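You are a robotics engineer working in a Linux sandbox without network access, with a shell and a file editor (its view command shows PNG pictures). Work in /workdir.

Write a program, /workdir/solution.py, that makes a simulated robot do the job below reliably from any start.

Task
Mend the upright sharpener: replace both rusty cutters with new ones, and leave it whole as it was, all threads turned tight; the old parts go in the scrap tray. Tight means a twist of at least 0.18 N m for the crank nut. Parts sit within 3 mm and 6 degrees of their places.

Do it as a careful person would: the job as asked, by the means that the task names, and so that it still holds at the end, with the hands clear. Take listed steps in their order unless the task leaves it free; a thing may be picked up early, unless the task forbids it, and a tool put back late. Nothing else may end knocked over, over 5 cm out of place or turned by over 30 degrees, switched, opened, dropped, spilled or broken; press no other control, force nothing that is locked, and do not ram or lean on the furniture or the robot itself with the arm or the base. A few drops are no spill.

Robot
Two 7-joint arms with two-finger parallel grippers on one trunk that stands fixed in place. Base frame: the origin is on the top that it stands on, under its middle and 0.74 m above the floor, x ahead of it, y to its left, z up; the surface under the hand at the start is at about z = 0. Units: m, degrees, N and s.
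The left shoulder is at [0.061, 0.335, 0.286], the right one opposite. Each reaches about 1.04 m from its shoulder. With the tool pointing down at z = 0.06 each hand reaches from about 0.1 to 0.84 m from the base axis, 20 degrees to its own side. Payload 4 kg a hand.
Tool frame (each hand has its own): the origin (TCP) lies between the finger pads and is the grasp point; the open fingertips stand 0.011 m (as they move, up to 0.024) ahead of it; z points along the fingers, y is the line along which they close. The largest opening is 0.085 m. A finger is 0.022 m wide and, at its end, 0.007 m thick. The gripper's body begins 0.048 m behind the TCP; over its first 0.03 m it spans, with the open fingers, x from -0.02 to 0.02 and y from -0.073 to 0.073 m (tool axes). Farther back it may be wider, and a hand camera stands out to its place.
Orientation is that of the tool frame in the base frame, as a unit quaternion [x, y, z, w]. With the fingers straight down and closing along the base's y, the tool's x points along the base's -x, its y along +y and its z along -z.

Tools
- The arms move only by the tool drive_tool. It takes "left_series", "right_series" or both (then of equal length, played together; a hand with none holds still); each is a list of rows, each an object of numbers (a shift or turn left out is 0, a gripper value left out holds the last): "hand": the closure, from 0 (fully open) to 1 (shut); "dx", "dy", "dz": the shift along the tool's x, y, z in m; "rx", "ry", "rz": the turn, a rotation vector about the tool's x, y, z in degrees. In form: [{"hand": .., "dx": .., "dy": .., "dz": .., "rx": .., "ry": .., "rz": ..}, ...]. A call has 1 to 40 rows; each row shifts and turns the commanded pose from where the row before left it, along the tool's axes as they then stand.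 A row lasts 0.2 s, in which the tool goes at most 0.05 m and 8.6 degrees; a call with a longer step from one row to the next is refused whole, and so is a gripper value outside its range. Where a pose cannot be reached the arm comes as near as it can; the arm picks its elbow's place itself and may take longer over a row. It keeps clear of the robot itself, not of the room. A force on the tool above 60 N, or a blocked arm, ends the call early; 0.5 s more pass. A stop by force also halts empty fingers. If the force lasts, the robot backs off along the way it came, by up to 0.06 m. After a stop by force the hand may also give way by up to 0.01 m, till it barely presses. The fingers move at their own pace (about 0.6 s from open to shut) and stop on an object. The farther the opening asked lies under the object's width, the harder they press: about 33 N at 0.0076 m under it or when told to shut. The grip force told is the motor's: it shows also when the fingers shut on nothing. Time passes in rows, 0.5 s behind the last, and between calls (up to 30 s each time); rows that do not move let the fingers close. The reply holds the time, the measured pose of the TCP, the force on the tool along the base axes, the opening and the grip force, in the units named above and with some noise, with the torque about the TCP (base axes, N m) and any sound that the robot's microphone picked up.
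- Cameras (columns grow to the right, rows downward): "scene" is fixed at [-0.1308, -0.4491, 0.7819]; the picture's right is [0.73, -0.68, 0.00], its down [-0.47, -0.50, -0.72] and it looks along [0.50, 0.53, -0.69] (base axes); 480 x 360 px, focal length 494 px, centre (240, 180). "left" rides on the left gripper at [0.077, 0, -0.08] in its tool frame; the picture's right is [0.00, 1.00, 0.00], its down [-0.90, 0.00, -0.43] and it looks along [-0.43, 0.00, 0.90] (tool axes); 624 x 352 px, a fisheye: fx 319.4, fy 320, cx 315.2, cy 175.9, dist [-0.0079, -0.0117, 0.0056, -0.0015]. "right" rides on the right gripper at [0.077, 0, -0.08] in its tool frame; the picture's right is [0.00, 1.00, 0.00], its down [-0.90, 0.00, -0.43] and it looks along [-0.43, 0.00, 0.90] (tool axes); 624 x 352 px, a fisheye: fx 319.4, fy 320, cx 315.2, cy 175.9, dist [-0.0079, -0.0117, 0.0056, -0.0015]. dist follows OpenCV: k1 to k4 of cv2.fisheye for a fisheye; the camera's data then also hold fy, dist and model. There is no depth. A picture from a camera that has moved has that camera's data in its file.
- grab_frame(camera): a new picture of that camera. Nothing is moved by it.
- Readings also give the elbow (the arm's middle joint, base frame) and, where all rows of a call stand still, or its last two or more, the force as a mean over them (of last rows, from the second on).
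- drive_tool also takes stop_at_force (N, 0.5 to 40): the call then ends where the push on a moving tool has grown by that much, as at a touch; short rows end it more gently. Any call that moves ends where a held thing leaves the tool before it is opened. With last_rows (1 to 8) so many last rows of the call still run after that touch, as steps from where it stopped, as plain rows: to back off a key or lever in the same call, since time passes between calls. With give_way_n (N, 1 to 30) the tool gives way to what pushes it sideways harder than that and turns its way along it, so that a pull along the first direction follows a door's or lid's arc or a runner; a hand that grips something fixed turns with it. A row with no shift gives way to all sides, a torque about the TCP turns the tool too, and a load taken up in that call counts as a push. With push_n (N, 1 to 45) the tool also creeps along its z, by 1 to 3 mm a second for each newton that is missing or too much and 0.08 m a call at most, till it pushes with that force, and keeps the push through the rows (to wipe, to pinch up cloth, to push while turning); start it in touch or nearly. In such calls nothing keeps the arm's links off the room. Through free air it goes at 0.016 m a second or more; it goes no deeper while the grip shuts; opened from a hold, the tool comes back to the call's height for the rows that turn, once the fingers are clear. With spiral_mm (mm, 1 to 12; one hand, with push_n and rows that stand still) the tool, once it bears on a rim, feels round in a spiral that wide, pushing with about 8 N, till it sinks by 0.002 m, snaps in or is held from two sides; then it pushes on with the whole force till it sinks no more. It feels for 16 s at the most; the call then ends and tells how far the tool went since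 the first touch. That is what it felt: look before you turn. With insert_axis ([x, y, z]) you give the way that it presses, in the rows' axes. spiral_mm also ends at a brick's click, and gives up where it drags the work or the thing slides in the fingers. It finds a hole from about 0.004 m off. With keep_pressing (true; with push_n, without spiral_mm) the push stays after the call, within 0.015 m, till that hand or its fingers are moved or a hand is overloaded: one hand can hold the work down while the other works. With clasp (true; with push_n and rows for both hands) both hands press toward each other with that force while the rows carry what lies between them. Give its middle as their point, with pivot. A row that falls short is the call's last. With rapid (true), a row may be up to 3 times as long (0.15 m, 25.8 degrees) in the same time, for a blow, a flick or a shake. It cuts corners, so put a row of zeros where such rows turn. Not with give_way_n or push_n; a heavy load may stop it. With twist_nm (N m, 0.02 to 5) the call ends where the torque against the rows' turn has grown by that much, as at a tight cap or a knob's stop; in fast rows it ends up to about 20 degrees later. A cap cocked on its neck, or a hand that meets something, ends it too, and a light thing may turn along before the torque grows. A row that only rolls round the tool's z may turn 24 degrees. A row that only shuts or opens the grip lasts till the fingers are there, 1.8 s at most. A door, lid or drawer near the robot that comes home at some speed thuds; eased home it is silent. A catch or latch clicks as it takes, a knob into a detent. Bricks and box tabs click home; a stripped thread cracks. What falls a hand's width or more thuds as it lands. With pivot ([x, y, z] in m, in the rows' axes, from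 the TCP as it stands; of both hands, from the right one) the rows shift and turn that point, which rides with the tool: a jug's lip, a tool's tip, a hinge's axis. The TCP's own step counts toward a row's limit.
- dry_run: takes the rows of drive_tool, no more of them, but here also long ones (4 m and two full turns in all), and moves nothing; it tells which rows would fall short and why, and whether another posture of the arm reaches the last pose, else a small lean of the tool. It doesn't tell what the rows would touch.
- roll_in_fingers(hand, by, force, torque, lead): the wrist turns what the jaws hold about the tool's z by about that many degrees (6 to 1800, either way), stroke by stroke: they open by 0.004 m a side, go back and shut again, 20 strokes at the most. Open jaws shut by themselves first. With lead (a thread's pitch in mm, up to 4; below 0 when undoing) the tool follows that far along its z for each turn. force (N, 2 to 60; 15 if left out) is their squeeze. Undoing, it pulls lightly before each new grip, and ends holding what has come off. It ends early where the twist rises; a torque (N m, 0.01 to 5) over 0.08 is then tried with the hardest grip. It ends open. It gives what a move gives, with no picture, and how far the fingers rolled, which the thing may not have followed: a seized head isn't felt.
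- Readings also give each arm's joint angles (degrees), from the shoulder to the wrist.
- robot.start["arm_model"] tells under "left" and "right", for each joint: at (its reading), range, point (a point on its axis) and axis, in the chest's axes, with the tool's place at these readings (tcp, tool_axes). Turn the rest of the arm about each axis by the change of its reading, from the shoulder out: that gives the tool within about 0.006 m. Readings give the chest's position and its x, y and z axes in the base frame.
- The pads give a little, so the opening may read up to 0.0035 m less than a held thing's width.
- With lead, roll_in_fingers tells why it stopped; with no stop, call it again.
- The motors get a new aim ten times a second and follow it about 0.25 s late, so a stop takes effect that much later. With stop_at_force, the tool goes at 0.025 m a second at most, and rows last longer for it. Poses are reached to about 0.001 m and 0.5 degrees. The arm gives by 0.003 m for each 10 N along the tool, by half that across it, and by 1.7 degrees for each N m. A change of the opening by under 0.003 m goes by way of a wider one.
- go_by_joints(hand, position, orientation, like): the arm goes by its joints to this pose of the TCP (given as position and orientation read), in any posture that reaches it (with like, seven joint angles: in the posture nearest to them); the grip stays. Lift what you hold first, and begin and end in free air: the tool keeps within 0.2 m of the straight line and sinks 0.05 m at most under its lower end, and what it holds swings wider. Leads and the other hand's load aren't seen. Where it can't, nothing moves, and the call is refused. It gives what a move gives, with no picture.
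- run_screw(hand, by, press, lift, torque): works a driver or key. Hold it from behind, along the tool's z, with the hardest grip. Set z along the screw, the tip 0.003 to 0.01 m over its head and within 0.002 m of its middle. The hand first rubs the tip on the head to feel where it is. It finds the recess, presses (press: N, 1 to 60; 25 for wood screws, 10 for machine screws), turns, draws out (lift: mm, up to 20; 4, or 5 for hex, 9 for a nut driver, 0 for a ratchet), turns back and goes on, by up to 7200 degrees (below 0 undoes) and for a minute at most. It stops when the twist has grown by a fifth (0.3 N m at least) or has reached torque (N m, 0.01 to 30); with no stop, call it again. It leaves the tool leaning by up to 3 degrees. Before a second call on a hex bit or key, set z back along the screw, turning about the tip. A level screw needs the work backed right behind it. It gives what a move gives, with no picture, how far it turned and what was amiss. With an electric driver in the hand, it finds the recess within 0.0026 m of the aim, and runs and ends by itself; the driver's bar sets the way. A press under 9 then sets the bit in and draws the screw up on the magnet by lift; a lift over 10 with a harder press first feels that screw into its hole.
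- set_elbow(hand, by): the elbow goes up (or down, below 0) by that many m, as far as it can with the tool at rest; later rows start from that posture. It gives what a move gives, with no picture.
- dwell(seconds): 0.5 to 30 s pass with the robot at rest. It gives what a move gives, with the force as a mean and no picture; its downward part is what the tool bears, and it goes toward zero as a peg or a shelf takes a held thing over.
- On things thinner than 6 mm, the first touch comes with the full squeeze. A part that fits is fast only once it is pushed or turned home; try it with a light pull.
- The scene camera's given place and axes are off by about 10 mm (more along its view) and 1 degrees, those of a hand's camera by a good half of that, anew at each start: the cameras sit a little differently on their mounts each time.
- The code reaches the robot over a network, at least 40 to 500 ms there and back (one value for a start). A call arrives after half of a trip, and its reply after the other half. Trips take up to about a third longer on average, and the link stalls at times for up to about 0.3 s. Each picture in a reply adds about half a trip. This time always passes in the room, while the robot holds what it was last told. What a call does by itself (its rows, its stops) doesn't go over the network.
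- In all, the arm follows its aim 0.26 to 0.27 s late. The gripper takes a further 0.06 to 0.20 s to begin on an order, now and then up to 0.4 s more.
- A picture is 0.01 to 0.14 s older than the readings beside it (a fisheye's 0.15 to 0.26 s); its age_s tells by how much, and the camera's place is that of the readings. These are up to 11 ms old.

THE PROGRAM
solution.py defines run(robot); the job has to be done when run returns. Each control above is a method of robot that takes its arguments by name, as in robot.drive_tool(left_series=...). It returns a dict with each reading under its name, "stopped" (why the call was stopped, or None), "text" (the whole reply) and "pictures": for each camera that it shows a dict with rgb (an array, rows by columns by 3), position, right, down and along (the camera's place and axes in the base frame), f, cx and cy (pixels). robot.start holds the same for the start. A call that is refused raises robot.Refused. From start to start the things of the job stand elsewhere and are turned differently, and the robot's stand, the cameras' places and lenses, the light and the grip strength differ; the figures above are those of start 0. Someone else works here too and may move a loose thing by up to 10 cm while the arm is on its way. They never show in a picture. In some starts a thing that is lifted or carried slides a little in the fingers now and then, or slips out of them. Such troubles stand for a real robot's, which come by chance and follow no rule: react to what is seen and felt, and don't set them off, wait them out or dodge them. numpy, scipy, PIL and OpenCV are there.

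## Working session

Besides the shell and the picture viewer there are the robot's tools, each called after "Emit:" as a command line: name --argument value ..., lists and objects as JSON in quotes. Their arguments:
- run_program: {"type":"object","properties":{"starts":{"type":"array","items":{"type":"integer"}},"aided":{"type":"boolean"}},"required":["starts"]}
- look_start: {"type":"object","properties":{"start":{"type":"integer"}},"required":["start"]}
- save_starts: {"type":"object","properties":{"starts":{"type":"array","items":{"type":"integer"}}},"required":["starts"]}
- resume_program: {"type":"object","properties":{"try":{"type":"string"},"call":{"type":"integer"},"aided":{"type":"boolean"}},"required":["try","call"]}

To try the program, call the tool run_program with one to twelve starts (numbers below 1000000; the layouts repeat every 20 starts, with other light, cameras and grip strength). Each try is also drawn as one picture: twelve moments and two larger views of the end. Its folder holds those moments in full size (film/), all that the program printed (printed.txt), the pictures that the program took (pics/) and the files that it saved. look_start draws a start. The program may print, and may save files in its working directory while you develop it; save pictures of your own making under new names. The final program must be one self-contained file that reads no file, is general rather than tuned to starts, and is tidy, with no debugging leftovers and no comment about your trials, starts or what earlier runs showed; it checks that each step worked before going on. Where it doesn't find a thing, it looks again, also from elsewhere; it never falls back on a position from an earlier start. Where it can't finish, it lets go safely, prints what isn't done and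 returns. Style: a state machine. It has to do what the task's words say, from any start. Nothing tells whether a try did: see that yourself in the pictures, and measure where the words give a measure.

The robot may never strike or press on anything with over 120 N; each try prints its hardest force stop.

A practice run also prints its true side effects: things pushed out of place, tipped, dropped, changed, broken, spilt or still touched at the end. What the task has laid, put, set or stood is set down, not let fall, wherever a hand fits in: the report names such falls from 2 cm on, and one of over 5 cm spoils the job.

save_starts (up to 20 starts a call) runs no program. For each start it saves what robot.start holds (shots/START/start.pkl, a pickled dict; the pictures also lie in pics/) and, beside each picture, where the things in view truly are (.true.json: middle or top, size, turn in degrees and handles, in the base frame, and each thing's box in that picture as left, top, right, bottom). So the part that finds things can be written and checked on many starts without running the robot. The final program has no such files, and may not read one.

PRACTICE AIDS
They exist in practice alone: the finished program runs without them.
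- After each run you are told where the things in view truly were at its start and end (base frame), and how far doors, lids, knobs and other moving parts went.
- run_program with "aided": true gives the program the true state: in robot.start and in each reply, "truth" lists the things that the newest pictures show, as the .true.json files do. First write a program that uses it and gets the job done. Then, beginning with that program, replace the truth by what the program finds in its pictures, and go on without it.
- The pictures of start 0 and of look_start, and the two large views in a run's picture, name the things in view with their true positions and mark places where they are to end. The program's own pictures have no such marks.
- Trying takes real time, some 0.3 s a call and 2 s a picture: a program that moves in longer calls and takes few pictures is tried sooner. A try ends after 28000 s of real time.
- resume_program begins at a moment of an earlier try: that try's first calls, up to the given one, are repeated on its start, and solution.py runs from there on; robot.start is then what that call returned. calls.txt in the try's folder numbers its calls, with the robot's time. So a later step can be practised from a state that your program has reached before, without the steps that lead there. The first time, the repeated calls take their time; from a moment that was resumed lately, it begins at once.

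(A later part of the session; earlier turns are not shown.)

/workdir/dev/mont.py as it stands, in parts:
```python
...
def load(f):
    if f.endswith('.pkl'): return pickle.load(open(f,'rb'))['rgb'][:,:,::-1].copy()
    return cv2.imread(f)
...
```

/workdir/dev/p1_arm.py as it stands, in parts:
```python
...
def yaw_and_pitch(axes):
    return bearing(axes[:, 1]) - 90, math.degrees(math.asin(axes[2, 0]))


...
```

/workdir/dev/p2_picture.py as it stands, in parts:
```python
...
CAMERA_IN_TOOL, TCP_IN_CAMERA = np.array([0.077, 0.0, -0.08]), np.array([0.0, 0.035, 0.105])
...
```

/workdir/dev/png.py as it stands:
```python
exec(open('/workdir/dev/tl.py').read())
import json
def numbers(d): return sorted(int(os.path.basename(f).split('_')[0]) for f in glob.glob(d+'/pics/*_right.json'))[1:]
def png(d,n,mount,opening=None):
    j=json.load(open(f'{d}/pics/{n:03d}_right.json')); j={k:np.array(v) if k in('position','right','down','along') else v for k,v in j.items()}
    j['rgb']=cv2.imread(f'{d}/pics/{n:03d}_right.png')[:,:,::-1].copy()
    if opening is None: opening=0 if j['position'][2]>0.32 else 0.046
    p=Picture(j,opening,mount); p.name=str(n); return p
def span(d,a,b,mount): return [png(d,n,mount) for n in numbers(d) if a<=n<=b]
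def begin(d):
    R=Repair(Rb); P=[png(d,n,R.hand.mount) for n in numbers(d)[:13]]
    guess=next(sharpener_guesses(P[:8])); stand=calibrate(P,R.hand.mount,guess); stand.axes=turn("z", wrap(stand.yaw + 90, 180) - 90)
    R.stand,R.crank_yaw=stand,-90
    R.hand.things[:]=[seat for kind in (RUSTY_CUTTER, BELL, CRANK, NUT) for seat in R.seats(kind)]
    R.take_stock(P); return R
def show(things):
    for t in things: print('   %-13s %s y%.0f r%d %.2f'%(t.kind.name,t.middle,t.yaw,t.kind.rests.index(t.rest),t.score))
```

Emit:
run_program --starts '[310,311,312,313,314,315,316,317,318,319,320,321]'

```text
start 310: the program ran to its end; ended at 915 s after 396 calls; force stops 0; side effects: none; picture: runs/038_start310/film.png
truly, at the start (base frame, m): new cutter middle [0.384, 0.143, 0.021], turned -11.0 degrees; new cutter middle [0.422, 0.026, 0.021], turned -13.0 degrees; bell housing middle [0.33, 0.08, 0.068], turned -90.0 degrees; crank middle [0.33, 0.053, 0.118], turned -90.0 degrees; crank nut middle [0.33, 0.08, 0.123], turned -90.0 degrees; scrap tray top [0.27, -0.165, 0.004], turned -90.0 degrees; cutter board middle [0.27, 0.25, 0.012], turned -90.0 degrees; eraser plug middle [0.389, 0.423, 0.019], turned -90.0 degrees; leaflet middle [0.588, -0.02, 0.133], turned -91.0 degrees; eraser plug middle [0.347, 0.423, 0.019], turned -90.0 degrees; eraser plug middle [0.305, 0.423, 0.019], turned -90.0 degrees; scrap tray middle [0.27, -0.165, 0.015], turned -90.0 degrees; eraser plug middle [0.263, 0.423, 0.019], turned -90.0 degrees; ferrule middle [0.389, 0.467, 0.017], turned -90.0 degrees; ferrule middle [0.347, 0.467, 0.017], turned -90.0 degrees; tip board middle [0.305, 0.445, 0.006], turned -90.0 degrees
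truly, at the end (base frame, m): new cutter middle [0.33, 0.097, 0.061], turned -25.0 degrees; new cutter middle [0.33, 0.063, 0.061], turned -28.0 degrees; bell housing middle [0.33, 0.08, 0.068], turned -90.0 degrees; crank middle [0.33, 0.053, 0.117], turned -91.0 degrees; crank nut middle [0.33, 0.08, 0.123], turned 60.0 degrees; rusty cutter middle [0.247, -0.178, 0.025], turned 180.0 degrees; rusty cutter middle [0.294, -0.177, 0.025], turned -45.0 degrees; scrap tray top [0.27, -0.165, 0.004], turned -90.0 degrees; scrap tray middle [0.27, -0.165, 0.015], turned -90.0 degrees; leaflet middle [0.589, 0.67, 0.133], turned -90.0 degrees; ferrule middle [0.389, 0.467, 0.017], turned -90.0 degrees; ferrule middle [0.347, 0.467, 0.017], turned -90.0 degrees; ferrule middle [0.305, 0.467, 0.017], turned -90.0 degrees; eraser plug middle [0.389, 0.423, 0.019], turned -90.0 degrees; eraser plug middle [0.347, 0.423, 0.019], turned -90.0 degrees; ferrule middle [0.263, 0.467, 0.017], turned -90.0 degrees
The sharpener is mended.

start 311: the program ran to its end; ended at 1063 s after 458 calls; force stops 0; side effects: none; picture: runs/038_start311/film.png
truly, at the start (base frame, m): new cutter middle [0.27, 0.119, 0.021], turned -34.0 degrees; new cutter middle [0.346, 0.085, 0.021], turned -71.0 degrees; bell housing middle [0.28, -0.07, 0.068], turned -90.0 degrees; crank middle [0.28, -0.097, 0.118], turned -90.0 degrees; crank nut middle [0.28, -0.07, 0.123], turned -90.0 degrees; scrap tray top [0.22, -0.315, 0.004], turned -90.0 degrees; leaflet middle [0.511, 0.029, 0.133], turned -84.0 degrees; scrap tray middle [0.22, -0.315, 0.015], turned -90.0 degrees; eraser plug middle [0.339, 0.273, 0.019], turned -90.0 degrees
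truly, at the end (base frame, m): new cutter middle [0.28, -0.087, 0.061], turned -112.0 degrees; new cutter middle [0.28, -0.053, 0.061], turned -126.0 degrees; bell housing middle [0.28, -0.07, 0.068], turned -94.0 degrees; crank middle [0.279, -0.097, 0.117], turned -92.0 degrees; crank nut middle [0.28, -0.07, 0.123], turned 64.0 degrees; rusty cutter middle [0.245, -0.358, 0.025], turned 180.0 degrees; rusty cutter middle [0.246, -0.272, 0.025], turned 15.0 degrees; scrap tray top [0.22, -0.315, 0.004], turned -90.0 degrees; scrap tray middle [0.22, -0.315, 0.015], turned -90.0 degrees; leaflet middle [0.539, 0.52, 0.133], turned -90.0 degrees; leaflet middle [0.511, 0.029, 0.133], turned -84.0 degrees; jumbo pencil block middle [0.255, 0.74, 0.016], turned -90.0 degrees; ferrule middle [0.339, 0.317, 0.017], turned -90.0 degrees; ferrule middle [0.297, 0.317, 0.017], turned -90.0 degrees; cutter board middle [0.22, 0.1, 0.012], turned -90.0 degrees; ferrule middle [0.255, 0.317, 0.017], turned -90.0 degrees
Trouble while fitting the new cutters: the new cutter slipped from the fingers
The sharpener is mended.

start 312: the program ran to its end; ended at 1039 s after 481 calls; force stops 0; side effects: none; picture: runs/038_start312/film.png
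truly, at the start (base frame, m): new cutter middle [0.325, 0.099, 0.021], turned 21.0 degrees; new cutter middle [0.332, 0.145, 0.021], turned -29.0 degrees; bell housing middle [0.33, 0.03, 0.068], turned -90.0 degrees; crank middle [0.33, 0.003, 0.118], turned -90.0 degrees; crank nut middle [0.33, 0.03, 0.123], turned -90.0 degrees; scrap tray top [0.27, -0.215, 0.004], turned -90.0 degrees; leaflet middle [0.498, 0.06, 0.133], turned -92.0 degrees; scrap tray middle [0.27, -0.215, 0.015], turned -90.0 degrees; cutter board middle [0.27, 0.2, 0.012], turned -90.0 degrees
truly, at the end (base frame, m): new cutter middle [0.33, 0.013, 0.061], turned -10.0 degrees; new cutter middle [0.33, 0.047, 0.061], turned -90.0 degrees; bell housing middle [0.33, 0.03, 0.068], turned -90.0 degrees; crank middle [0.329, 0.003, 0.117], turned -92.0 degrees; crank nut middle [0.33, 0.03, 0.123], turned 64.0 degrees; rusty cutter middle [0.248, -0.236, 0.025], turned -179.0 degrees; rusty cutter middle [0.295, -0.202, 0.025], turned -45.0 degrees; scrap tray top [0.27, -0.215, 0.004], turned -90.0 degrees; scrap tray middle [0.27, -0.215, 0.015], turned -90.0 degrees; leaflet middle [0.589, 0.62, 0.133], turned -90.0 degrees; ferrule middle [0.389, 0.417, 0.017], turned -90.0 degrees; ferrule middle [0.347, 0.417, 0.017], turned -90.0 degrees; jumbo pencil middle [0.389, 0.84, 0.077], turned -40.0 degrees; jumbo pencil middle [0.347, 0.84, 0.077], turned -90.0 degrees; ferrule middle [0.305, 0.417, 0.017], turned -90.0 degrees; jumbo pencil middle [0.305, 0.84, 0.077], turned 10.0 degrees
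Trouble while fitting the bell housing: the bell housing does not go down into its seat
The sharpener is mended.

start 313: the program ran to its end; ended at 1388 s after 649 calls; force stops 0; side effects: none; picture: runs/038_start313/film.png
truly, at the start (base frame, m): new cutter middle [0.193, 0.155, 0.021], turned -136.0 degrees; new cutter middle [0.309, 0.266, 0.021], turned 154.0 degrees; bell housing middle [0.33, -0.02, 0.068], turned -90.0 degrees; crank middle [0.33, -0.047, 0.118], turned -90.0 degrees; crank nut middle [0.33, -0.02, 0.123], turned -90.0 degrees; scrap tray top [0.27, -0.265, 0.004], turned -90.0 degrees; leaflet middle [0.561, -0.004, 0.133], turned -75.0 degrees; scrap tray middle [0.27, -0.265, 0.015], turned -90.0 degrees; cutter board middle [0.27, 0.15, 0.012], turned -90.0 degrees; eraser plug middle [0.347, 0.323, 0.019], turned -90.0 degrees; eraser plug middle [0.305, 0.323, 0.019], turned -90.0 degrees; eraser plug middle [0.389, 0.323, 0.019], turned -90.0 degrees; eraser plug middle [0.263, 0.323, 0.019], turned -90.0 degrees; eraser plug middle [0.221, 0.323, 0.019], turned -90.0 degrees; ferrule middle [0.347, 0.367, 0.017], turned -90.0 degrees; ferrule middle [0.305, 0.367, 0.017], turned -90.0 degrees
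truly, at the end (base frame, m): new cutter middle [0.33, -0.037, 0.061], turned 154.0 degrees; new cutter middle [0.33, -0.003, 0.061], turned -42.0 degrees; bell housing middle [0.33, -0.02, 0.068], turned 135.0 degrees; crank middle [0.33, -0.047, 0.117], turned -91.0 degrees; crank nut middle [0.33, -0.02, 0.123], turned 64.0 degrees; rusty cutter middle [0.294, -0.248, 0.025], turned 180.0 degrees; rusty cutter middle [0.291, -0.31, 0.025], turned -30.0 degrees; scrap tray top [0.267, -0.266, 0.004], turned -89.0 degrees; scrap tray middle [0.267, -0.266, 0.015], turned -89.0 degrees; leaflet middle [0.589, 0.57, 0.133], turned -90.0 degrees; jumbo pencil middle [0.389, 0.79, 0.077], turned -40.0 degrees; jumbo pencil middle [0.347, 0.79, 0.077], turned -90.0 degrees; jumbo pencil middle [0.305, 0.79, 0.077], turned 10.0 degrees; jumbo pencil middle [0.263, 0.79, 0.077], turned -15.0 degrees; jumbo pencil middle [0.221, 0.79, 0.077], turned -65.0 degrees; ferrule middle [0.389, 0.367, 0.017], turned -90.0 degrees
Trouble while taking off the bell housing: the bell housing slipped from the fingers
Trouble while fitting the bell housing: the bell housing slipped from the fingers
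Trouble while fitting the bell housing: no bell housing was found
Trouble while fitting the bell housing: the bell housing slipped from the fingers
The sharpener is mended.

start 314: the program ran to its end; ended at 1174 s after 485 calls; force stops 0; side effects: none; picture: runs/038_start314/film.png
truly, at the start (base frame, m): new cutter middle [0.296, 0.061, 0.009], turned -175.0 degrees; new cutter middle [0.356, 0.18, 0.021], turned -165.0 degrees; bell housing middle [0.33, -0.02, 0.068], turned -90.0 degrees; crank middle [0.33, -0.047, 0.118], turned -90.0 degrees; crank nut middle [0.33, -0.02, 0.123], turned -90.0 degrees; scrap tray top [0.27, -0.265, 0.004], turned -90.0 degrees; scrap tray middle [0.27, -0.265, 0.015], turned -90.0 degrees; leaflet middle [0.566, 0.018, 0.133], turned -73.0 degrees; cutter board middle [0.27, 0.15, 0.012], turned -90.0 degrees; eraser plug middle [0.347, 0.323, 0.019], turned -90.0 degrees; eraser plug middle [0.389, 0.323, 0.019], turned -90.0 degrees; eraser plug middle [0.305, 0.323, 0.019], turned -90.0 degrees; eraser plug middle [0.263, 0.323, 0.019], turned -90.0 degrees
truly, at the end (base frame, m): new cutter middle [0.33, -0.003, 0.061], turned -36.0 degrees; new cutter middle [0.33, -0.038, 0.061], turned 133.0 degrees; bell housing middle [0.33, -0.02, 0.068], turned -91.0 degrees; crank middle [0.329, -0.047, 0.117], turned -92.0 degrees; crank nut middle [0.33, -0.02, 0.123], turned 62.0 degrees; rusty cutter middle [0.295, -0.238, 0.025], turned 180.0 degrees; rusty cutter middle [0.297, -0.302, 0.025], turned -45.0 degrees; scrap tray top [0.27, -0.265, 0.004], turned -90.0 degrees; scrap tray middle [0.27, -0.265, 0.015], turned -90.0 degrees; leaflet middle [0.589, 0.57, 0.133],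 turned -90.0 degrees; jumbo pencil middle [0.389, 0.79, 0.077], turned -40.0 degrees; jumbo pencil middle [0.347, 0.79, 0.077], turned -90.0 degrees; jumbo pencil middle [0.305, 0.79, 0.077], turned 10.0 degrees; jumbo pencil middle [0.263, 0.79, 0.077], turned -15.0 degrees; jumbo pencil middle [0.221, 0.79, 0.077], turned -65.0 degrees; ferrule middle [0.389, 0.367, 0.017], turned -90.0 degrees
Trouble while taking off the bell housing: the bell housing slipped from the fingers
The sharpener is mended.

start 315: the program ran to its end; ended at 1675 s after 854 calls; force stops 0; side effects: us nut on the floor; picture: runs/038_start315/film.png
truly, at the start (base frame, m): new cutter middle [0.257, 0.182, 0.033], turned 21.0 degrees; new cutter middle [0.331, 0.19, 0.021], turned -121.0 degrees; bell housing middle [0.33, -0.02, 0.068], turned -90.0 degrees; crank middle [0.33, -0.047, 0.118], turned -90.0 degrees; crank nut middle [0.33, -0.02, 0.123], turned -90.0 degrees; scrap tray top [0.27, -0.265, 0.004], turned -90.0 degrees; leaflet middle [0.598, -0.037, 0.133], turned -82.0 degrees; eraser plug middle [0.389, 0.323, 0.019], turned -90.0 degrees; ferrule middle [0.389, 0.367, 0.017], turned -90.0 degrees; eraser plug middle [0.347, 0.323, 0.019], turned -90.0 degrees; ferrule middle [0.347, 0.367, 0.017], turned -90.0 degrees; eraser plug middle [0.305, 0.323, 0.019], turned -90.0 degrees; ferrule middle [0.305, 0.367, 0.017], turned -90.0 degrees; tip board middle [0.305, 0.345, 0.006], turned -90.0 degrees; scrap tray middle [0.27, -0.265, 0.015], turned -90.0 degrees; eraser plug middle [0.263, 0.323, 0.019], turned -90.0 degrees
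truly, at the end (base frame, m): new cutter middle [0.33, -0.002, 0.061], turned -54.0 degrees; new cutter middle [0.33, -0.038, 0.061], turned 163.0 degrees; bell housing middle [0.33, -0.02, 0.068], turned -90.0 degrees; crank middle [0.33, -0.048, 0.116], turned -90.0 degrees; crank nut middle [-1.372, 0.84, -0.724], turned 30.0 degrees; rusty cutter middle [0.262, -0.238, 0.025], turned 180.0 degrees; rusty cutter middle [0.295, -0.301, 0.025], turned -45.0 degrees; scrap tray top [0.27, -0.265, 0.004], turned -90.0 degrees; leaflet middle [0.589, 0.57, 0.133], turned -90.0 degrees; jumbo pencil middle [0.389, 0.79, 0.077], turned -40.0 degrees; jumbo pencil middle [0.347, 0.79, 0.077], turned -90.0 degrees; jumbo pencil middle [0.305, 0.79, 0.077], turned 10.0 degrees; jumbo pencil middle [0.263, 0.79, 0.077], turned -15.0 degrees; scrap tray middle [0.27, -0.265, 0.015], turned -90.0 degrees; jumbo pencil middle [0.221, 0.79, 0.077], turned -65.0 degrees; ferrule middle [0.389, 0.367, 0.017], turned -90.0 degrees
Trouble while taking off the crank: the crank is not seen where it was
Trouble while fitting and tightening the crank nut: the crank nut slipped from the fingers
Trouble while fitting and tightening the crank nut: no crank nut was found
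Trouble while fitting and tightening the crank nut: no crank nut was found
Trouble while fitting and tightening the crank nut: no crank nut was found
Trouble while fitting and tightening the crank nut: no crank nut was found
Trouble while fitting and tightening the crank nut: no crank nut was found
Trouble while fitting and tightening the crank nut: no crank nut was found
Trouble while fitting and tightening the crank nut: no crank nut was found
Trouble while fitting and tightening the crank nut: no crank nut was found
Trouble while fitting and tightening the crank nut: no crank nut was found
Not done: fitting and tightening the crank nut; the last check

start 316: the program ran to its end; ended at 924 s after 394 calls; force stops 0; side effects: none; picture: runs/038_start316/film.png
truly, at the start (base frame, m): new cutter middle [0.248, -0.038, 0.021], turned -84.0 degrees; new cutter middle [0.274, 0.134, 0.021], turned -17.0 degrees; bell housing middle [0.28, -0.12, 0.068], turned -90.0 degrees; crank middle [0.28, -0.147, 0.118], turned -90.0 degrees; crank nut middle [0.28, -0.12, 0.123], turned -90.0 degrees; scrap tray top [0.22, -0.365, 0.004], turned -90.0 degrees; leaflet middle [0.523, -0.058, 0.133], turned -96.0 degrees; scrap tray middle [0.22, -0.365, 0.015], turned -90.0 degrees
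truly, at the end (base frame, m): new cutter middle [0.28, -0.137, 0.061], turned -144.0 degrees; new cutter middle [0.28, -0.103, 0.061], turned -91.0 degrees; bell housing middle [0.28, -0.12, 0.068], turned -90.0 degrees; crank middle [0.28, -0.147, 0.118], turned -90.0 degrees; crank nut middle [0.28, -0.12, 0.123], turned 81.0 degrees; rusty cutter middle [0.244, -0.323, 0.025], turned -135.0 degrees; rusty cutter middle [0.245, -0.41, 0.025], turned -30.0 degrees; scrap tray top [0.22, -0.365, 0.004], turned -90.0 degrees; scrap tray middle [0.22, -0.365, 0.015], turned -90.0 degrees; jumbo pencil middle [0.339, 0.69, 0.077], turned -40.0 degrees; jumbo pencil middle [0.297, 0.69, 0.077], turned -90.0 degrees; leaflet middle [0.539, 0.47, 0.133], turned -90.0 degrees; leaflet middle [0.523, -0.058, 0.133], turned -96.0 degrees; jumbo pencil block middle [0.255, 0.69, 0.016], turned -90.0 degrees; cutter board middle [0.22, 0.05, 0.012], turned -90.0 degrees
The sharpener is mended.

start 317: the program ran to its end; ended at 1181 s after 520 calls; force stops 0; side effects: none; picture: runs/038_start317/film.png
truly, at the start (base frame, m): new cutter middle [0.266, 0.025, 0.009], turned -74.0 degrees; new cutter middle [0.341, 0.03, 0.021], turned 120.0 degrees; bell housing middle [0.33, -0.17, 0.068], turned -90.0 degrees; crank middle [0.33, -0.197, 0.118], turned -90.0 degrees; crank nut middle [0.33, -0.17, 0.123], turned -90.0 degrees; scrap tray top [0.218, -0.184, 0.004], turned -95.0 degrees; eraser plug middle [0.389, 0.173, 0.019], turned -90.0 degrees; eraser plug middle [0.347, 0.173, 0.019], turned -90.0 degrees; ferrule middle [0.389, 0.217, 0.017], turned -90.0 degrees; leaflet middle [0.551, -0.298, 0.133], turned -98.0 degrees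; eraser plug middle [0.305, 0.173, 0.019], turned -90.0 degrees; ferrule middle [0.347, 0.217, 0.017], turned -90.0 degrees; eraser plug middle [0.263, 0.173, 0.019], turned -90.0 degrees; tip board middle [0.305, 0.195, 0.006], turned -90.0 degrees; cutter board middle [0.223, 0.004, 0.012], turned -79.0 degrees; ferrule middle [0.305, 0.217, 0.017], turned -90.0 degrees
truly, at the end (base frame, m): new cutter middle [0.33, -0.153, 0.061], turned -72.0 degrees; new cutter middle [0.33, -0.188, 0.061], turned 60.0 degrees; bell housing middle [0.33, -0.17, 0.068], turned -90.0 degrees; crank middle [0.33, -0.197, 0.117], turned -90.0 degrees; crank nut middle [0.33, -0.17, 0.123], turned 92.0 degrees; rusty cutter middle [0.239, -0.23, 0.025], turned 165.0 degrees; rusty cutter middle [0.196, -0.17, 0.025], turned 45.0 degrees; scrap tray top [0.218, -0.184, 0.004], turned -95.0 degrees; scrap tray middle [0.218, -0.184, 0.015], turned -95.0 degrees; leaflet middle [0.551, -0.298, 0.133], turned -98.0 degrees; jumbo pencil middle [0.389, 0.64, 0.077], turned -40.0 degrees; jumbo pencil middle [0.347, 0.64, 0.077], turned -90.0 degrees; jumbo pencil middle [0.305, 0.64, 0.077], turned 10.0 degrees; jumbo pencil middle [0.263, 0.64, 0.077], turned -15.0 degrees; jumbo pencil block middle [0.305, 0.64, 0.016], turned -90.0 degrees; leaflet middle [0.589, 0.42, 0.133], turned -90.0 degrees
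Trouble while fitting the new cutters: the new cutter is not seen where it was
The sharpener is mended.

start 318: the program ran to its end; ended at 957 s after 400 calls; force stops 0; side effects: none; picture: runs/038_start318/film.png
truly, at the start (base frame, m): new cutter middle [0.315, 0.008, 0.021], turned -28.0 degrees; new cutter middle [0.184, -0.055, 0.021], turned -13.0 degrees; bell housing middle [0.28, -0.12, 0.068], turned -90.0 degrees; crank middle [0.28, -0.147, 0.118], turned -90.0 degrees; crank nut middle [0.28, -0.12, 0.123], turned -90.0 degrees; scrap tray top [0.22, -0.365, 0.004], turned -90.0 degrees; leaflet middle [0.497, -0.165, 0.133], turned -81.0 degrees; scrap tray middle [0.22, -0.365, 0.015], turned -90.0 degrees
truly, at the end (base frame, m): new cutter middle [0.28, -0.138, 0.061], turned -89.0 degrees; new cutter middle [0.28, -0.103, 0.061], turned -103.0 degrees; bell housing middle [0.28, -0.12, 0.068], turned -90.0 degrees; crank middle [0.28, -0.147, 0.117], turned -91.0 degrees; crank nut middle [0.28, -0.12, 0.123], turned 75.0 degrees; rusty cutter middle [0.245, -0.347, 0.025], turned 180.0 degrees; rusty cutter middle [0.244, -0.411, 0.025], turned -30.0 degrees; scrap tray top [0.22, -0.365, 0.004], turned -90.0 degrees; leaflet middle [0.497, -0.165, 0.133], turned -81.0 degrees; scrap tray middle [0.22, -0.365, 0.015], turned -90.0 degrees; leaflet middle [0.539, 0.47, 0.133], turned -90.0 degrees; cutter board middle [0.22, 0.05, 0.012], turned -90.0 degrees
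The sharpener is mended.

start 319: the program ran to its end; ended at 1008 s after 397 calls; force stops 0; side effects: none; picture: runs/038_start319/film.png
truly, at the start (base frame, m): new cutter middle [0.175, 0.223, 0.021], turned 38.0 degrees; new cutter middle [0.411, 0.134, 0.021], turned 54.0 degrees; bell housing middle [0.33, 0.03, 0.068], turned -90.0 degrees; crank middle [0.33, 0.003, 0.118], turned -90.0 degrees; crank nut middle [0.33, 0.03, 0.123], turned -90.0 degrees; scrap tray top [0.27, -0.215, 0.004], turned -90.0 degrees; eraser plug middle [0.389, 0.373, 0.019], turned -90.0 degrees; leaflet middle [0.594, -0.027, 0.133], turned -84.0 degrees; eraser plug middle [0.347, 0.373, 0.019], turned -90.0 degrees; ferrule middle [0.389, 0.417, 0.017], turned -90.0 degrees; eraser plug middle [0.305, 0.373, 0.019], turned -90.0 degrees; ferrule middle [0.347, 0.417, 0.017], turned -90.0 degrees; cutter board middle [0.27, 0.2, 0.012], turned -90.0 degrees; tip board middle [0.305, 0.395, 0.006], turned -90.0 degrees; ferrule middle [0.305, 0.417, 0.017], turned -90.0 degrees; eraser plug middle [0.263, 0.373, 0.019], turned -90.0 degrees
truly, at the end (base frame, m): new cutter middle [0.33, 0.048, 0.061], turned 54.0 degrees; new cutter middle [0.33, 0.012, 0.061], turned -17.0 degrees; bell housing middle [0.33, 0.03, 0.068], turned -91.0 degrees; crank middle [0.329, 0.003, 0.117], turned -93.0 degrees; crank nut middle [0.33, 0.03, 0.123], turned 59.0 degrees; rusty cutter middle [0.294, -0.259, 0.025], turned 180.0 degrees; rusty cutter middle [0.293, -0.195, 0.025], turned -45.0 degrees; scrap tray top [0.27, -0.215, 0.004], turned -90.0 degrees; scrap tray middle [0.27, -0.215, 0.015], turned -90.0 degrees; leaflet middle [0.589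, 0.62, 0.133], turned -90.0 degrees; ferrule middle [0.389, 0.417, 0.017], turned -90.0 degrees; ferrule middle [0.347, 0.417, 0.017], turned -90.0 degrees; jumbo pencil middle [0.389, 0.84, 0.077], turned -40.0 degrees; jumbo pencil middle [0.347, 0.84, 0.077], turned -90.0 degrees; ferrule middle [0.305, 0.417, 0.017], turned -90.0 degrees; leaflet middle [0.594, -0.027, 0.133], turned -84.0 degrees
The sharpener is mended.

start 320: the program ran to its end; ended at 1211 s after 571 calls; force stops 0; side effects: none; picture: runs/038_start320/film.png
truly, at the start (base frame, m): new cutter middle [0.25, 0.054, 0.021], turned -86.0 degrees; new cutter middle [0.227, -0.038, 0.021], turned 19.0 degrees; bell housing middle [0.33, -0.02, 0.068], turned -90.0 degrees; crank middle [0.33, -0.047, 0.118], turned -90.0 degrees; crank nut middle [0.33, -0.02, 0.123], turned -90.0 degrees; scrap tray top [0.304, -0.144, 0.004], turned -10.0 degrees; scrap tray middle [0.304, -0.144, 0.015], turned -10.0 degrees; leaflet middle [0.591, 0.002, 0.133], turned -92.0 degrees; cutter board middle [0.27, 0.15, 0.012], turned -90.0 degrees; eraser plug middle [0.347, 0.323, 0.019], turned -90.0 degrees; eraser plug middle [0.389, 0.323, 0.019], turned -90.0 degrees
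truly, at the end (base frame, m): new cutter middle [0.33, -0.003, 0.061], turned -146.0 degrees; new cutter middle [0.33, -0.038, 0.061], turned -42.0 degrees; bell housing middle [0.33, -0.02, 0.068], turned -90.0 degrees; crank middle [0.331, -0.047, 0.117], turned -89.0 degrees; crank nut middle [0.33, -0.02, 0.123], turned 73.0 degrees; rusty cutter middle [0.305, -0.166, 0.025], turned 180.0 degrees; rusty cutter middle [0.352, -0.126, 0.025], turned -75.0 degrees; scrap tray top [0.304, -0.144, 0.004], turned -10.0 degrees; scrap tray middle [0.304, -0.144, 0.015], turned -10.0 degrees; leaflet middle [0.589, 0.57, 0.133], turned -90.0 degrees; jumbo pencil middle [0.389, 0.79, 0.077], turned -40.0 degrees; jumbo pencil middle [0.347, 0.79, 0.077], turned -90.0 degrees; jumbo pencil middle [0.305, 0.79, 0.077], turned 10.0 degrees; jumbo pencil middle [0.263, 0.79, 0.077], turned -15.0 degrees; leaflet middle [0.591, 0.002, 0.133], turned -92.0 degrees; jumbo pencil middle [0.221, 0.79, 0.077], turned -65.0 degrees
Trouble while fitting the crank: the crank is not seen where it was
Trouble while fitting the crank: the crank is not seen where it was
Trouble while fitting the crank: the crank is not seen where it was
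The sharpener is mended.

start 321: the program ran to its end; ended at 1000 s after 426 calls; force stops 0; side effects: none; picture: runs/038_start321/film.png
truly, at the start (base frame, m): new cutter middle [0.352, -0.139, 0.021], turned 73.0 degrees; new cutter middle [0.345, 0.172, 0.009], turned 86.0 degrees; bell housing middle [0.33, -0.02, 0.068], turned -90.0 degrees; crank middle [0.33, -0.047, 0.118], turned -90.0 degrees; crank nut middle [0.33, -0.02, 0.123], turned -90.0 degrees; scrap tray top [0.27, -0.265, 0.004], turned -90.0 degrees; leaflet middle [0.555, -0.055, 0.133], turned -95.0 degrees; cutter board middle [0.393, 0.173, 0.012], turned -80.0 degrees; eraser plug middle [0.389, 0.323, 0.019], turned -90.0 degrees; eraser plug middle [0.347, 0.323, 0.019], turned -90.0 degrees; eraser plug middle [0.305, 0.323, 0.019], turned -90.0 degrees; scrap tray middle [0.27, -0.265, 0.015], turned -90.0 degrees; ferrule middle [0.389, 0.367, 0.017], turned -90.0 degrees; ferrule middle [0.347, 0.367, 0.017], turned -90.0 degrees; eraser plug middle [0.263, 0.323, 0.019], turned -90.0 degrees; tip board middle [0.305, 0.345, 0.006], turned -90.0 degrees
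truly, at the end (base frame, m): new cutter middle [0.33, -0.038, 0.061], turned 27.0 degrees; new cutter middle [0.33, -0.002, 0.061], turned 144.0 degrees; bell housing middle [0.33, -0.02, 0.068], turned -90.0 degrees; crank middle [0.33, -0.047, 0.117], turned -90.0 degrees; crank nut middle [0.33, -0.02, 0.123], turned 65.0 degrees; rusty cutter middle [0.256, -0.236, 0.025], turned 180.0 degrees; rusty cutter middle [0.295, -0.294, 0.025], turned -45.0 degrees; scrap tray top [0.27, -0.265, 0.004], turned -90.0 degrees; scrap tray middle [0.27, -0.265, 0.015], turned -90.0 degrees; leaflet middle [0.589, 0.57, 0.133], turned -90.0 degrees; leaflet middle [0.555, -0.055, 0.133], turned -95.0 degrees; jumbo pencil middle [0.389, 0.79, 0.077], turned -40.0 degrees; jumbo pencil middle [0.347, 0.79, 0.077], turned -90.0 degrees; ferrule middle [0.389, 0.367, 0.017], turned -90.0 degrees; ferrule middle [0.347, 0.367, 0.017], turned -90.0 degrees; jumbo pencil block middle [0.305, 0.79, 0.016], turned -90.0 degrees
The sharpener is mended.
```

View /workdir/runs/038_start315/film.png

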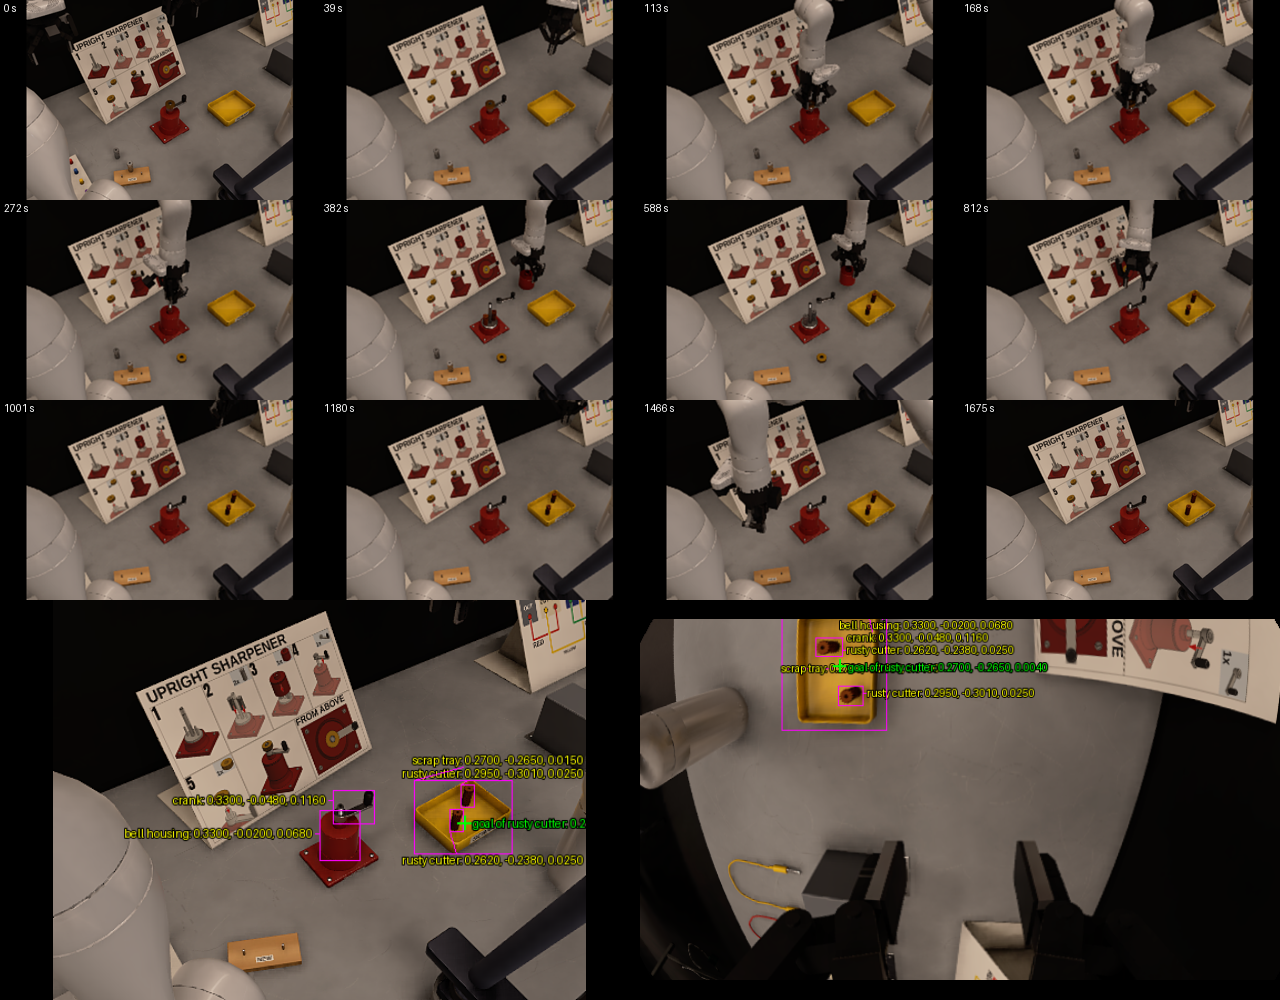

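View /workdir/runs/038_start313/film.png

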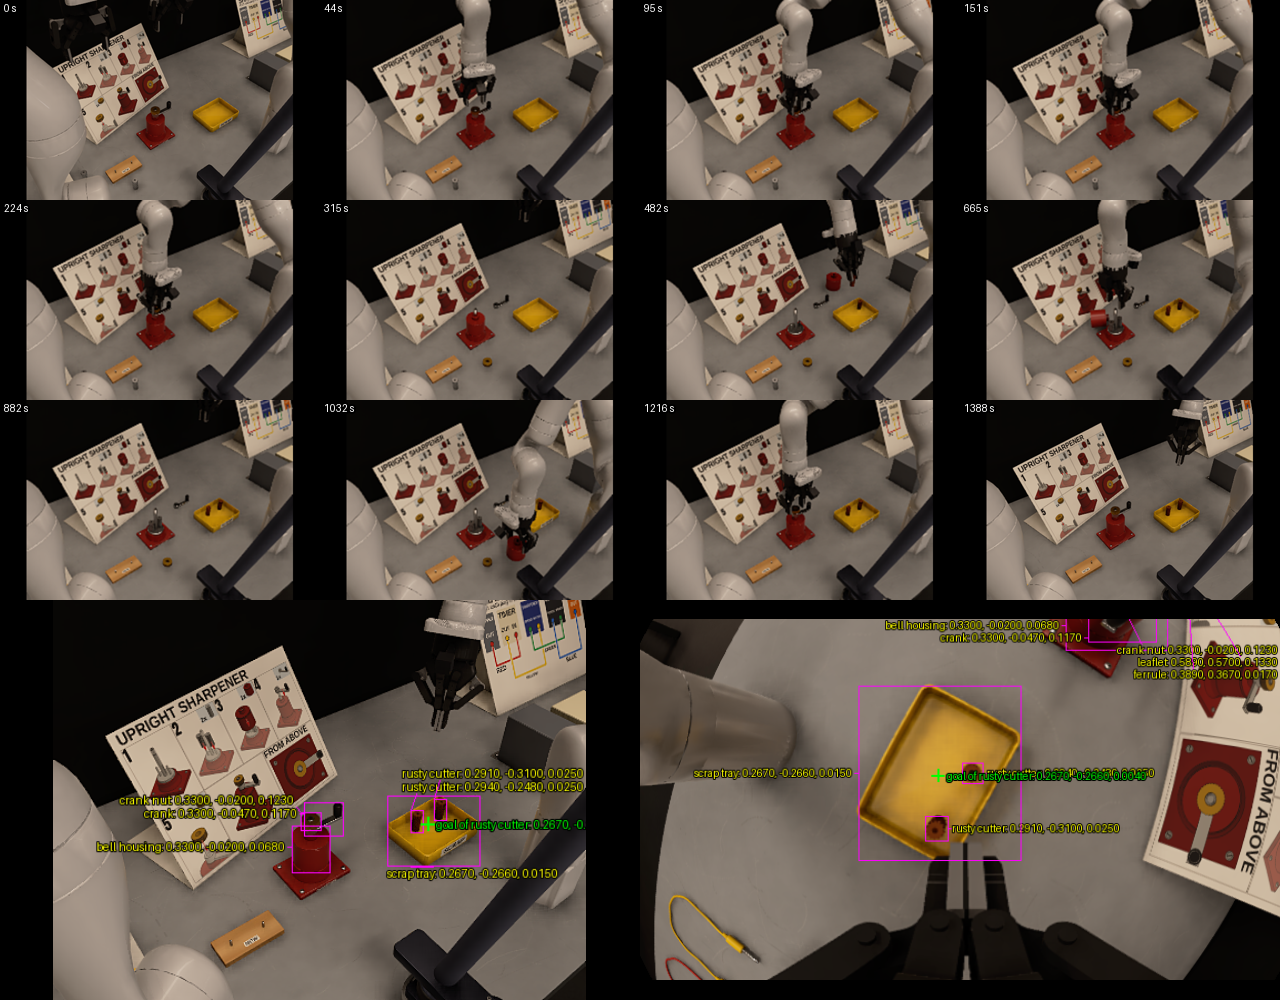

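```bash
cd /workdir/dev; cat > /tmp/t54.py <<'P'
exec(open('png.py').read())
d='../runs/'+sys.argv[1]
cam=Rotation.from_matrix(np.array([[0,1,0],[-0.9,0,-0.43],[-0.43,0,0.9]]).T).as_matrix()
out=[]
for n in numbers(d):
    j=json.load(open(f'{d}/pics/{n:03d}_right.json')); ax=Rotation.from_matrix(np.array([j["right"], j["down"], j["along"]]).T).as_matrix(); T=ax@cam.T
    p=np.array(j['position'])-T@CAMERA_IN_TOOL; out.append('%d(%.3f %.3f %.3f y%.0f p%.0f)'%(n,*p,*yaw_and_pitch(T)))
print(' '.join(out[13:]))
P
for s in 320 315 312; do echo $s; python3 /tmp/t54.py 038_start$s | cut -c1-4200; done
```

```text
320
123(0.397 0.109 0.064 y-89 p-0) 138(0.168 0.023 0.065 y-89 p-0) 153(0.145 0.131 0.098 y-89 p0) 157(0.329 -0.019 0.174 y-21 p0) 160(0.330 -0.019 0.175 y-101 p-0) 163(0.331 -0.020 0.175 y-181 p-0) 167(0.330 -0.019 0.176 y-261 p0) 170(0.364 -0.061 0.173 y-50 p15) 179(0.354 -0.134 0.198 y-255 p-22) 187(0.352 -0.130 0.094 y-255 p-22) 197(0.311 -0.158 0.195 y-180 p-22) 204(0.310 -0.166 0.092 y-180 p-22) 209(0.228 -0.039 0.171 y-30 p-0) 212(0.230 -0.038 0.087 y-30 p-0) 228(0.250 0.055 0.173 y-30 p0) 232(0.252 0.056 0.089 y-30 p0) 248(0.327 -0.022 0.172 y-21 p0) 251(0.328 -0.021 0.173 y-101 p-0) 254(0.327 -0.023 0.173 y-181 p-0) 257(0.327 -0.022 0.173 y-261 p0) 260(0.363 -0.063 0.172 y-50 p15) 264(0.143 0.131 0.159 y-89 p-0) 267(0.142 0.131 0.099 y-89 p-0) 284(0.166 0.022 0.162 y-89 p-0) 287(0.166 0.024 0.068 y-89 p-0) 294(0.397 -0.359 0.279 y-50 p-0) 297(0.399 -0.280 0.279 y-170 p0) 300(0.359 -0.059 0.258 y-180 p0) 303(0.340 0.178 0.260 y-180 p0) 306(0.249 0.209 0.259 y-140 p0) 309(0.259 0.141 0.248 y-0 p15) 312(0.297 -0.049 0.250 y-10 p15) 315(0.318 -0.256 0.240 y-60 p20) 319(0.330 -0.020 0.175 y-21 p0) 322(0.330 -0.020 0.175 y-101 p0) 325(0.330 -0.021 0.175 y-181 p-0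) 328(0.329 -0.021 0.174 y-261 p0) 331(0.364 -0.062 0.173 y-50 p15) 335(0.244 0.032 0.176 y-7 p-0) 338(0.243 0.030 0.174 y-87 p-0) 341(0.243 0.030 0.174 y-167 p0) 344(0.243 0.030 0.175 y-247 p0) 347(0.277 -0.010 0.172 y-50 p15) 354(0.244 0.033 0.170 y-40 p0) 357(0.246 0.029 0.066 y-40 p0) 363(0.423 -0.409 0.279 y-50 p0) 366(0.423 -0.329 0.279 y-170 p-0) 369(0.384 -0.110 0.261 y-180 p0) 372(0.363 0.132 0.257 y-180 p0) 376(0.272 0.162 0.256 y-140 p-0) 379(0.284 0.090 0.249 y0 p15) 382(0.325 -0.099 0.247 y-10 p15) 385(0.342 -0.309 0.241 y-60 p20) 388(0.329 -0.021 0.174 y-21 p0) 391(0.331 -0.021 0.173 y-101 p-0) 394(0.331 -0.021 0.174 y-181 p-0) 397(0.330 -0.022 0.173 y-261 p-0) 401(0.365 -0.062 0.172 y-50 p15) 404(0.245 0.032 0.170 y-80 p-0) 407(0.242 0.029 0.065 y-80 p-0) 413(0.436 -0.358 0.280 y-50 p0) 416(0.440 -0.276 0.279 y-170 p0) 419(0.398 -0.054 0.258 y-180 p0) 423(0.381 0.183 0.257 y-180 p-0) 426(0.289 0.215 0.258 y-140 p-0) 429(0.298 0.144 0.250 y-0 p15) 432(0.339 -0.043 0.249 y-10 p15) 435(0.359 -0.258 0.244 y-60 p20) 438(0.329 -0.021 0.174 y-21 p-0) 441(0.330 -0.021 0.174 y-101 p-0) 444(0.329 -0.021 0.175 y-181 p-0) 447(0.330 -0.021 0.173 y-261 p0) 450(0.365 -0.062 0.171 y-50 p15) 454(0.240 0.036 0.172 y-60 p-22) 457(0.241 0.037 0.067 y-60 p-22) 469(0.203 0.024 0.069 y-89 p-22) 473(0.204 0.026 0.169 y-88 p-0) 476(0.201 0.026 0.065 y-88 p-0) 492(0.329 -0.020 0.173 y-21 p-0) 495(0.330 -0.019 0.173 y-101 p-0) 498(0.330 -0.020 0.173 y-181 p-0) 501(0.330 -0.020 0.173 y-261 p0) 504(0.365 -0.061 0.171 y-50 p15) 508(0.398 0.108 0.168 y-89 p-0) 511(0.395 0.105 0.064 y-89 p-0) 589(0.329 -0.019 0.175 y-21 p0) 593(0.330 -0.020 0.174 y-101 p-0) 596(0.330 -0.019 0.176 y-181 p0) 599(0.330 -0.020 0.175 y-261 p0) 602(0.364 -0.061 0.173 y-50 p15) 605(0.438 -0.356 0.281 y-50 p0) 608(0.439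 -0.275 0.279 y-170 p-0) 611(0.402 -0.054 0.259 y-180 p-0) 614(0.379 0.186 0.261 y-180 p-0) 617(0.290 0.213 0.260 y-140 p-0) 620(0.298 0.143 0.248 y-0 p15) 623(0.337 -0.045 0.253 y-10 p15) 626(0.360 -0.254 0.242 y-60 p20)
315
128(0.204 0.025 0.065 y-89 p0) 143(0.414 -0.135 0.064 y-105 p0) 150(0.399 -0.359 0.279 y-50 p0) 153(0.397 -0.280 0.279 y-170 p-0) 156(0.356 -0.058 0.258 y-180 p0) 159(0.336 0.177 0.260 y-180 p0) 162(0.248 0.208 0.258 y-140 p0) 166(0.257 0.141 0.247 y-0 p15) 169(0.296 -0.050 0.247 y-10 p15) 172(0.318 -0.263 0.243 y-60 p20) 175(0.329 -0.020 0.174 y-21 p0) 178(0.328 -0.020 0.173 y-100 p0) 182(0.328 -0.021 0.173 y-180 p-0) 185(0.328 -0.021 0.173 y-260 p-0) 188(0.363 -0.061 0.171 y-50 p15) 202(0.434 -0.289 0.097 y-90 p0) 206(0.323 -0.021 0.175 y-20 p0) 209(0.325 -0.021 0.175 y-100 p0) 212(0.326 -0.021 0.176 y-180 p-0) 216(0.325 -0.021 0.176 y-260 p-0) 219(0.360 -0.062 0.173 y-50 p15) 228(0.289 -0.308 0.199 y-210 p-22) 235(0.299 -0.307 0.094 y-225 p-22) 245(0.268 -0.237 0.198 y-180 p-22) 253(0.267 -0.238 0.092 y-180 p-22) 257(0.333 0.190 0.170 y-15 p0) 260(0.331 0.190 0.090 y-15 p0) 277(0.257 0.180 0.172 y-15 p0) 280(0.258 0.180 0.101 y-15 p0) 296(0.330 -0.022 0.173 y-21 p-0) 300(0.329 -0.021 0.174 y-101 p-0) 303(0.330 -0.019 0.174 y-181 p-0) 306(0.330 -0.020 0.173 y-260 p0) 309(0.364 -0.061 0.169 y-50 p15) 312(0.433 -0.285 0.161 y-89 p-0) 315(0.431 -0.288 0.100 y-89 p-0) 330(0.418 -0.131 0.161 y-106 p-0) 333(0.418 -0.128 0.067 y-106 p-0) 348(0.329 -0.020 0.172 y-20 p-0) 351(0.329 -0.020 0.173 y-100 p0) 354(0.330 -0.020 0.174 y-180 p-0) 357(0.330 -0.019 0.174 y-260 p0) 361(0.363 -0.062 0.170 y-50 p15) 364(0.203 0.022 0.169 y-89 p0) 367(0.204 0.021 0.064 y-89 p-0) 379(0.422 -0.410 0.279 y-50 p-0) 383(0.422 -0.330 0.278 y-170 p-0) 386(0.382 -0.112 0.256 y-180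 p0) 389(0.361 0.131 0.262 y-180 p0) 392(0.273 0.161 0.260 y-140 p-0) 395(0.281 0.090 0.249 y-0 p15) 398(0.325 -0.099 0.252 y-10 p15) 401(0.342 -0.312 0.237 y-60 p20) 404(0.328 -0.020 0.174 y-20 p-0) 407(0.327 -0.020 0.175 y-100 p-0) 411(0.328 -0.021 0.173 y-180 p-0) 414(0.327 -0.020 0.174 y-261 p0) 417(0.361 -0.062 0.172 y-50 p15) 423(0.437 -0.356 0.279 y-50 p0) 427(0.439 -0.276 0.279 y-170 p-0) 430(0.398 -0.056 0.261 y-180 p0) 433(0.378 0.185 0.261 y-180 p0) 436(0.288 0.213 0.262 y-140 p0) 439(0.298 0.144 0.250 y-0 p15) 442(0.336 -0.046 0.249 y-10 p15) 445(0.355 -0.256 0.245 y-60 p20) 448(0.330 -0.019 0.175 y-21 p0) 451(0.328 -0.019 0.175 y-101 p0) 454(0.328 -0.019 0.174 y-181 p-0) 457(0.329 -0.020 0.174 y-260 p-0) 461(0.363 -0.060 0.172 y-50 p15) 464(0.307 -0.310 0.176 y-65 p0) 467(0.307 -0.310 0.174 y-145 p0) 470(0.306 -0.313 0.175 y-225 p0) 473(0.308 -0.311 0.173 y56 p-0) 476(0.341 -0.352 0.172 y-50 p15) 486(0.389 -0.386 0.278 y-50 p0) 489(0.390 -0.305 0.280 y-170 p-0) 492(0.350 -0.084 0.257 y-180 p0) 495(0.330 0.155 0.257 y-180 p0) 498(0.240 0.184 0.259 y-140 p0) 501(0.250 0.114 0.249 y-0 p15) 505(0.288 -0.075 0.250 y-10 p15) 508(0.307 -0.284 0.240 y-60 p20) 511(0.331 -0.019 0.177 y-21 p-0) 514(0.329 -0.021 0.176 y-100 p-0) 517(0.329 -0.020 0.175 y-181 p-0) 520(0.329 -0.021 0.176 y-260 p-0) 523(0.363 -0.061 0.173 y-50 p15) 526(0.307 -0.362 0.177 y-76 p0) 530(0.304 -0.364 0.178 y-156 p-0) 533(0.308 -0.365 0.177 y-236 p-0) 536(0.305 -0.362 0.177 y44 p0) 539(0.339 -0.403 0.173 y-50 p-7) 548(0.446 -0.397 0.279 y-50 p0) 552(0.444 -0.316 0.279 y-170 p-0) 555(0.407 -0.097 0.260 y-180 p-0) 558(0.386 0.145 0.257 y-180 p-0) 561(0.295 0.174 0.259 y-140 p-0) 564(0.306 0.104 0.249 y-0 p15) 567(0.343 -0.085 0.248 y-10 p15) 570(0.363 -0.298 0.239 y-60 p20) 573(0.328 -0.020 0.175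 y-21 p0) 576(0.328 -0.019 0.175 y-100 p-0) 579(0.328 -0.020 0.174 y-180 p0) 582(0.329 -0.020 0.174 y-261 p-0) 585(0.363 -0.061 0.172 y-50 p15) 589(0.266 0.203 0.176 y-1 p0) 592(0.267 0.203 0.173 y-81 p0) 595(0.267 0.204 0.174 y-161 p-0) 598(0.266 0.204 0.173 y-241 p0) 601(0.300 0.163 0.171 y-50 p15) 610(0.412 -0.350 0.279 y-50 p1) 613(0.412 -0.272 0.279 y-170 p-0) 616(0.372 -0.049 0.261 y-180 p-0) 619(0.349 0.188 0.259 y-180 p0) 623(0.262 0.217 0.259 y-140 p-0) 626(0.272 0.149 0.247 y-0 p15) 629(0.312 -0.040 0.248 y-10 p15) 632(0.332 -0.251 0.238 y-60 p20) 635(0.328 -0.020 0.176 y-21 p0) 638(0.329 -0.019 0.174 y-101 p0) 641(0.330 -0.020 0.174 y-180 p-0) 644(0.327 -0.019 0.174 y-260 p-0) 647(0.362 -0.062 0.171 y-50 p15) 654(0.405 -0.407 0.280 y-50 p-0) 657(0.406 -0.327 0.279 y-170 p0) 660(0.365 -0.103 0.257 y-18
312
125(0.204 -0.012 0.064 y-90 p0) 140(0.181 0.097 0.066 y-90 p-0) 155(0.145 0.194 0.102 y-120 p-0) 159(0.329 0.031 0.175 y-17 p-0) 162(0.329 0.032 0.173 y-97 p0) 165(0.330 0.031 0.173 y-177 p0) 169(0.329 0.031 0.173 y-257 p-0) 172(0.364 -0.010 0.172 y-50 p15) 181(0.298 -0.205 0.199 y-225 p-22) 189(0.297 -0.204 0.093 y-225 p-22) 199(0.254 -0.236 0.194 y-180 p-22) 206(0.253 -0.235 0.091 y-180 p-22) 211(0.325 0.098 0.170 y-60 p-0) 214(0.326 0.099 0.090 y-60 p-0) 229(0.333 0.145 0.169 y-30 p0) 232(0.331 0.146 0.089 y-30 p0) 250(0.331 0.032 0.176 y-17 p-0) 253(0.331 0.031 0.175 y-97 p0) 257(0.330 0.031 0.175 y-176 p-0) 260(0.330 0.031 0.175 y-257 p-0) 263(0.365 -0.009 0.174 y-50 p15) 266(0.144 0.194 0.161 y-120 p0) 269(0.145 0.195 0.100 y-120 p0) 292(0.144 0.193 0.099 y-120 p0) 298(0.397 -0.360 0.280 y-49 p-0) 302(0.398 -0.279 0.280 y-170 p-0) 305(0.356 -0.059 0.259 y-180 p0) 308(0.337 0.180 0.261 y-180 p0) 311(0.249 0.210 0.259 y-140 p0) 314(0.256 0.140 0.249 y0 p15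) 317(0.298 -0.050 0.247 y-10 p15) 320(0.319 -0.262 0.240 y-60 p20) 323(0.329 0.030 0.174 y-17 p0) 327(0.329 0.032 0.174 y-97 p-0) 330(0.329 0.031 0.175 y-176 p-0) 333(0.329 0.032 0.174 y-257 p-0) 336(0.363 -0.010 0.172 y-50 p15) 339(0.143 0.193 0.160 y-120 p0) 342(0.144 0.192 0.100 y-120 p0) 358(0.183 0.095 0.161 y-90 p0) 361(0.182 0.096 0.065 y-90 p0) 375(0.329 0.031 0.174 y-17 p-0) 378(0.329 0.031 0.174 y-96 p-0) 381(0.328 0.032 0.174 y-177 p0) 384(0.329 0.031 0.174 y-256 p0) 387(0.363 -0.010 0.172 y-50 p15) 397(0.331 0.031 0.176 y-17 p0) 400(0.331 0.030 0.176 y-97 p0) 403(0.331 0.031 0.175 y-176 p-0) 406(0.331 0.030 0.176 y-257 p-0) 409(0.365 -0.011 0.173 y-50 p15) 413(0.203 -0.010 0.170 y-90 p0) 416(0.205 -0.009 0.065 y-90 p0) 496(0.330 0.032 0.175 y-17 p-0) 499(0.330 0.031 0.175 y-97 p0) 502(0.330 0.031 0.175 y-177 p-0) 505(0.330 0.031 0.175 y-257 p-0) 508(0.364 -0.010 0.173 y-50 p15) 512(0.396 -0.361 0.280 y-50 p-0) 515(0.397 -0.280 0.280 y-170 p0) 518(0.358 -0.059 0.258 y-180 p0) 521(0.337 0.180 0.261 y-180 p0) 524(0.247 0.210 0.261 y-140 p0) 527(0.257 0.141 0.249 y-0 p15) 530(0.297 -0.049 0.249 y-10 p15) 533(0.316 -0.257 0.240 y-60 p20)
```

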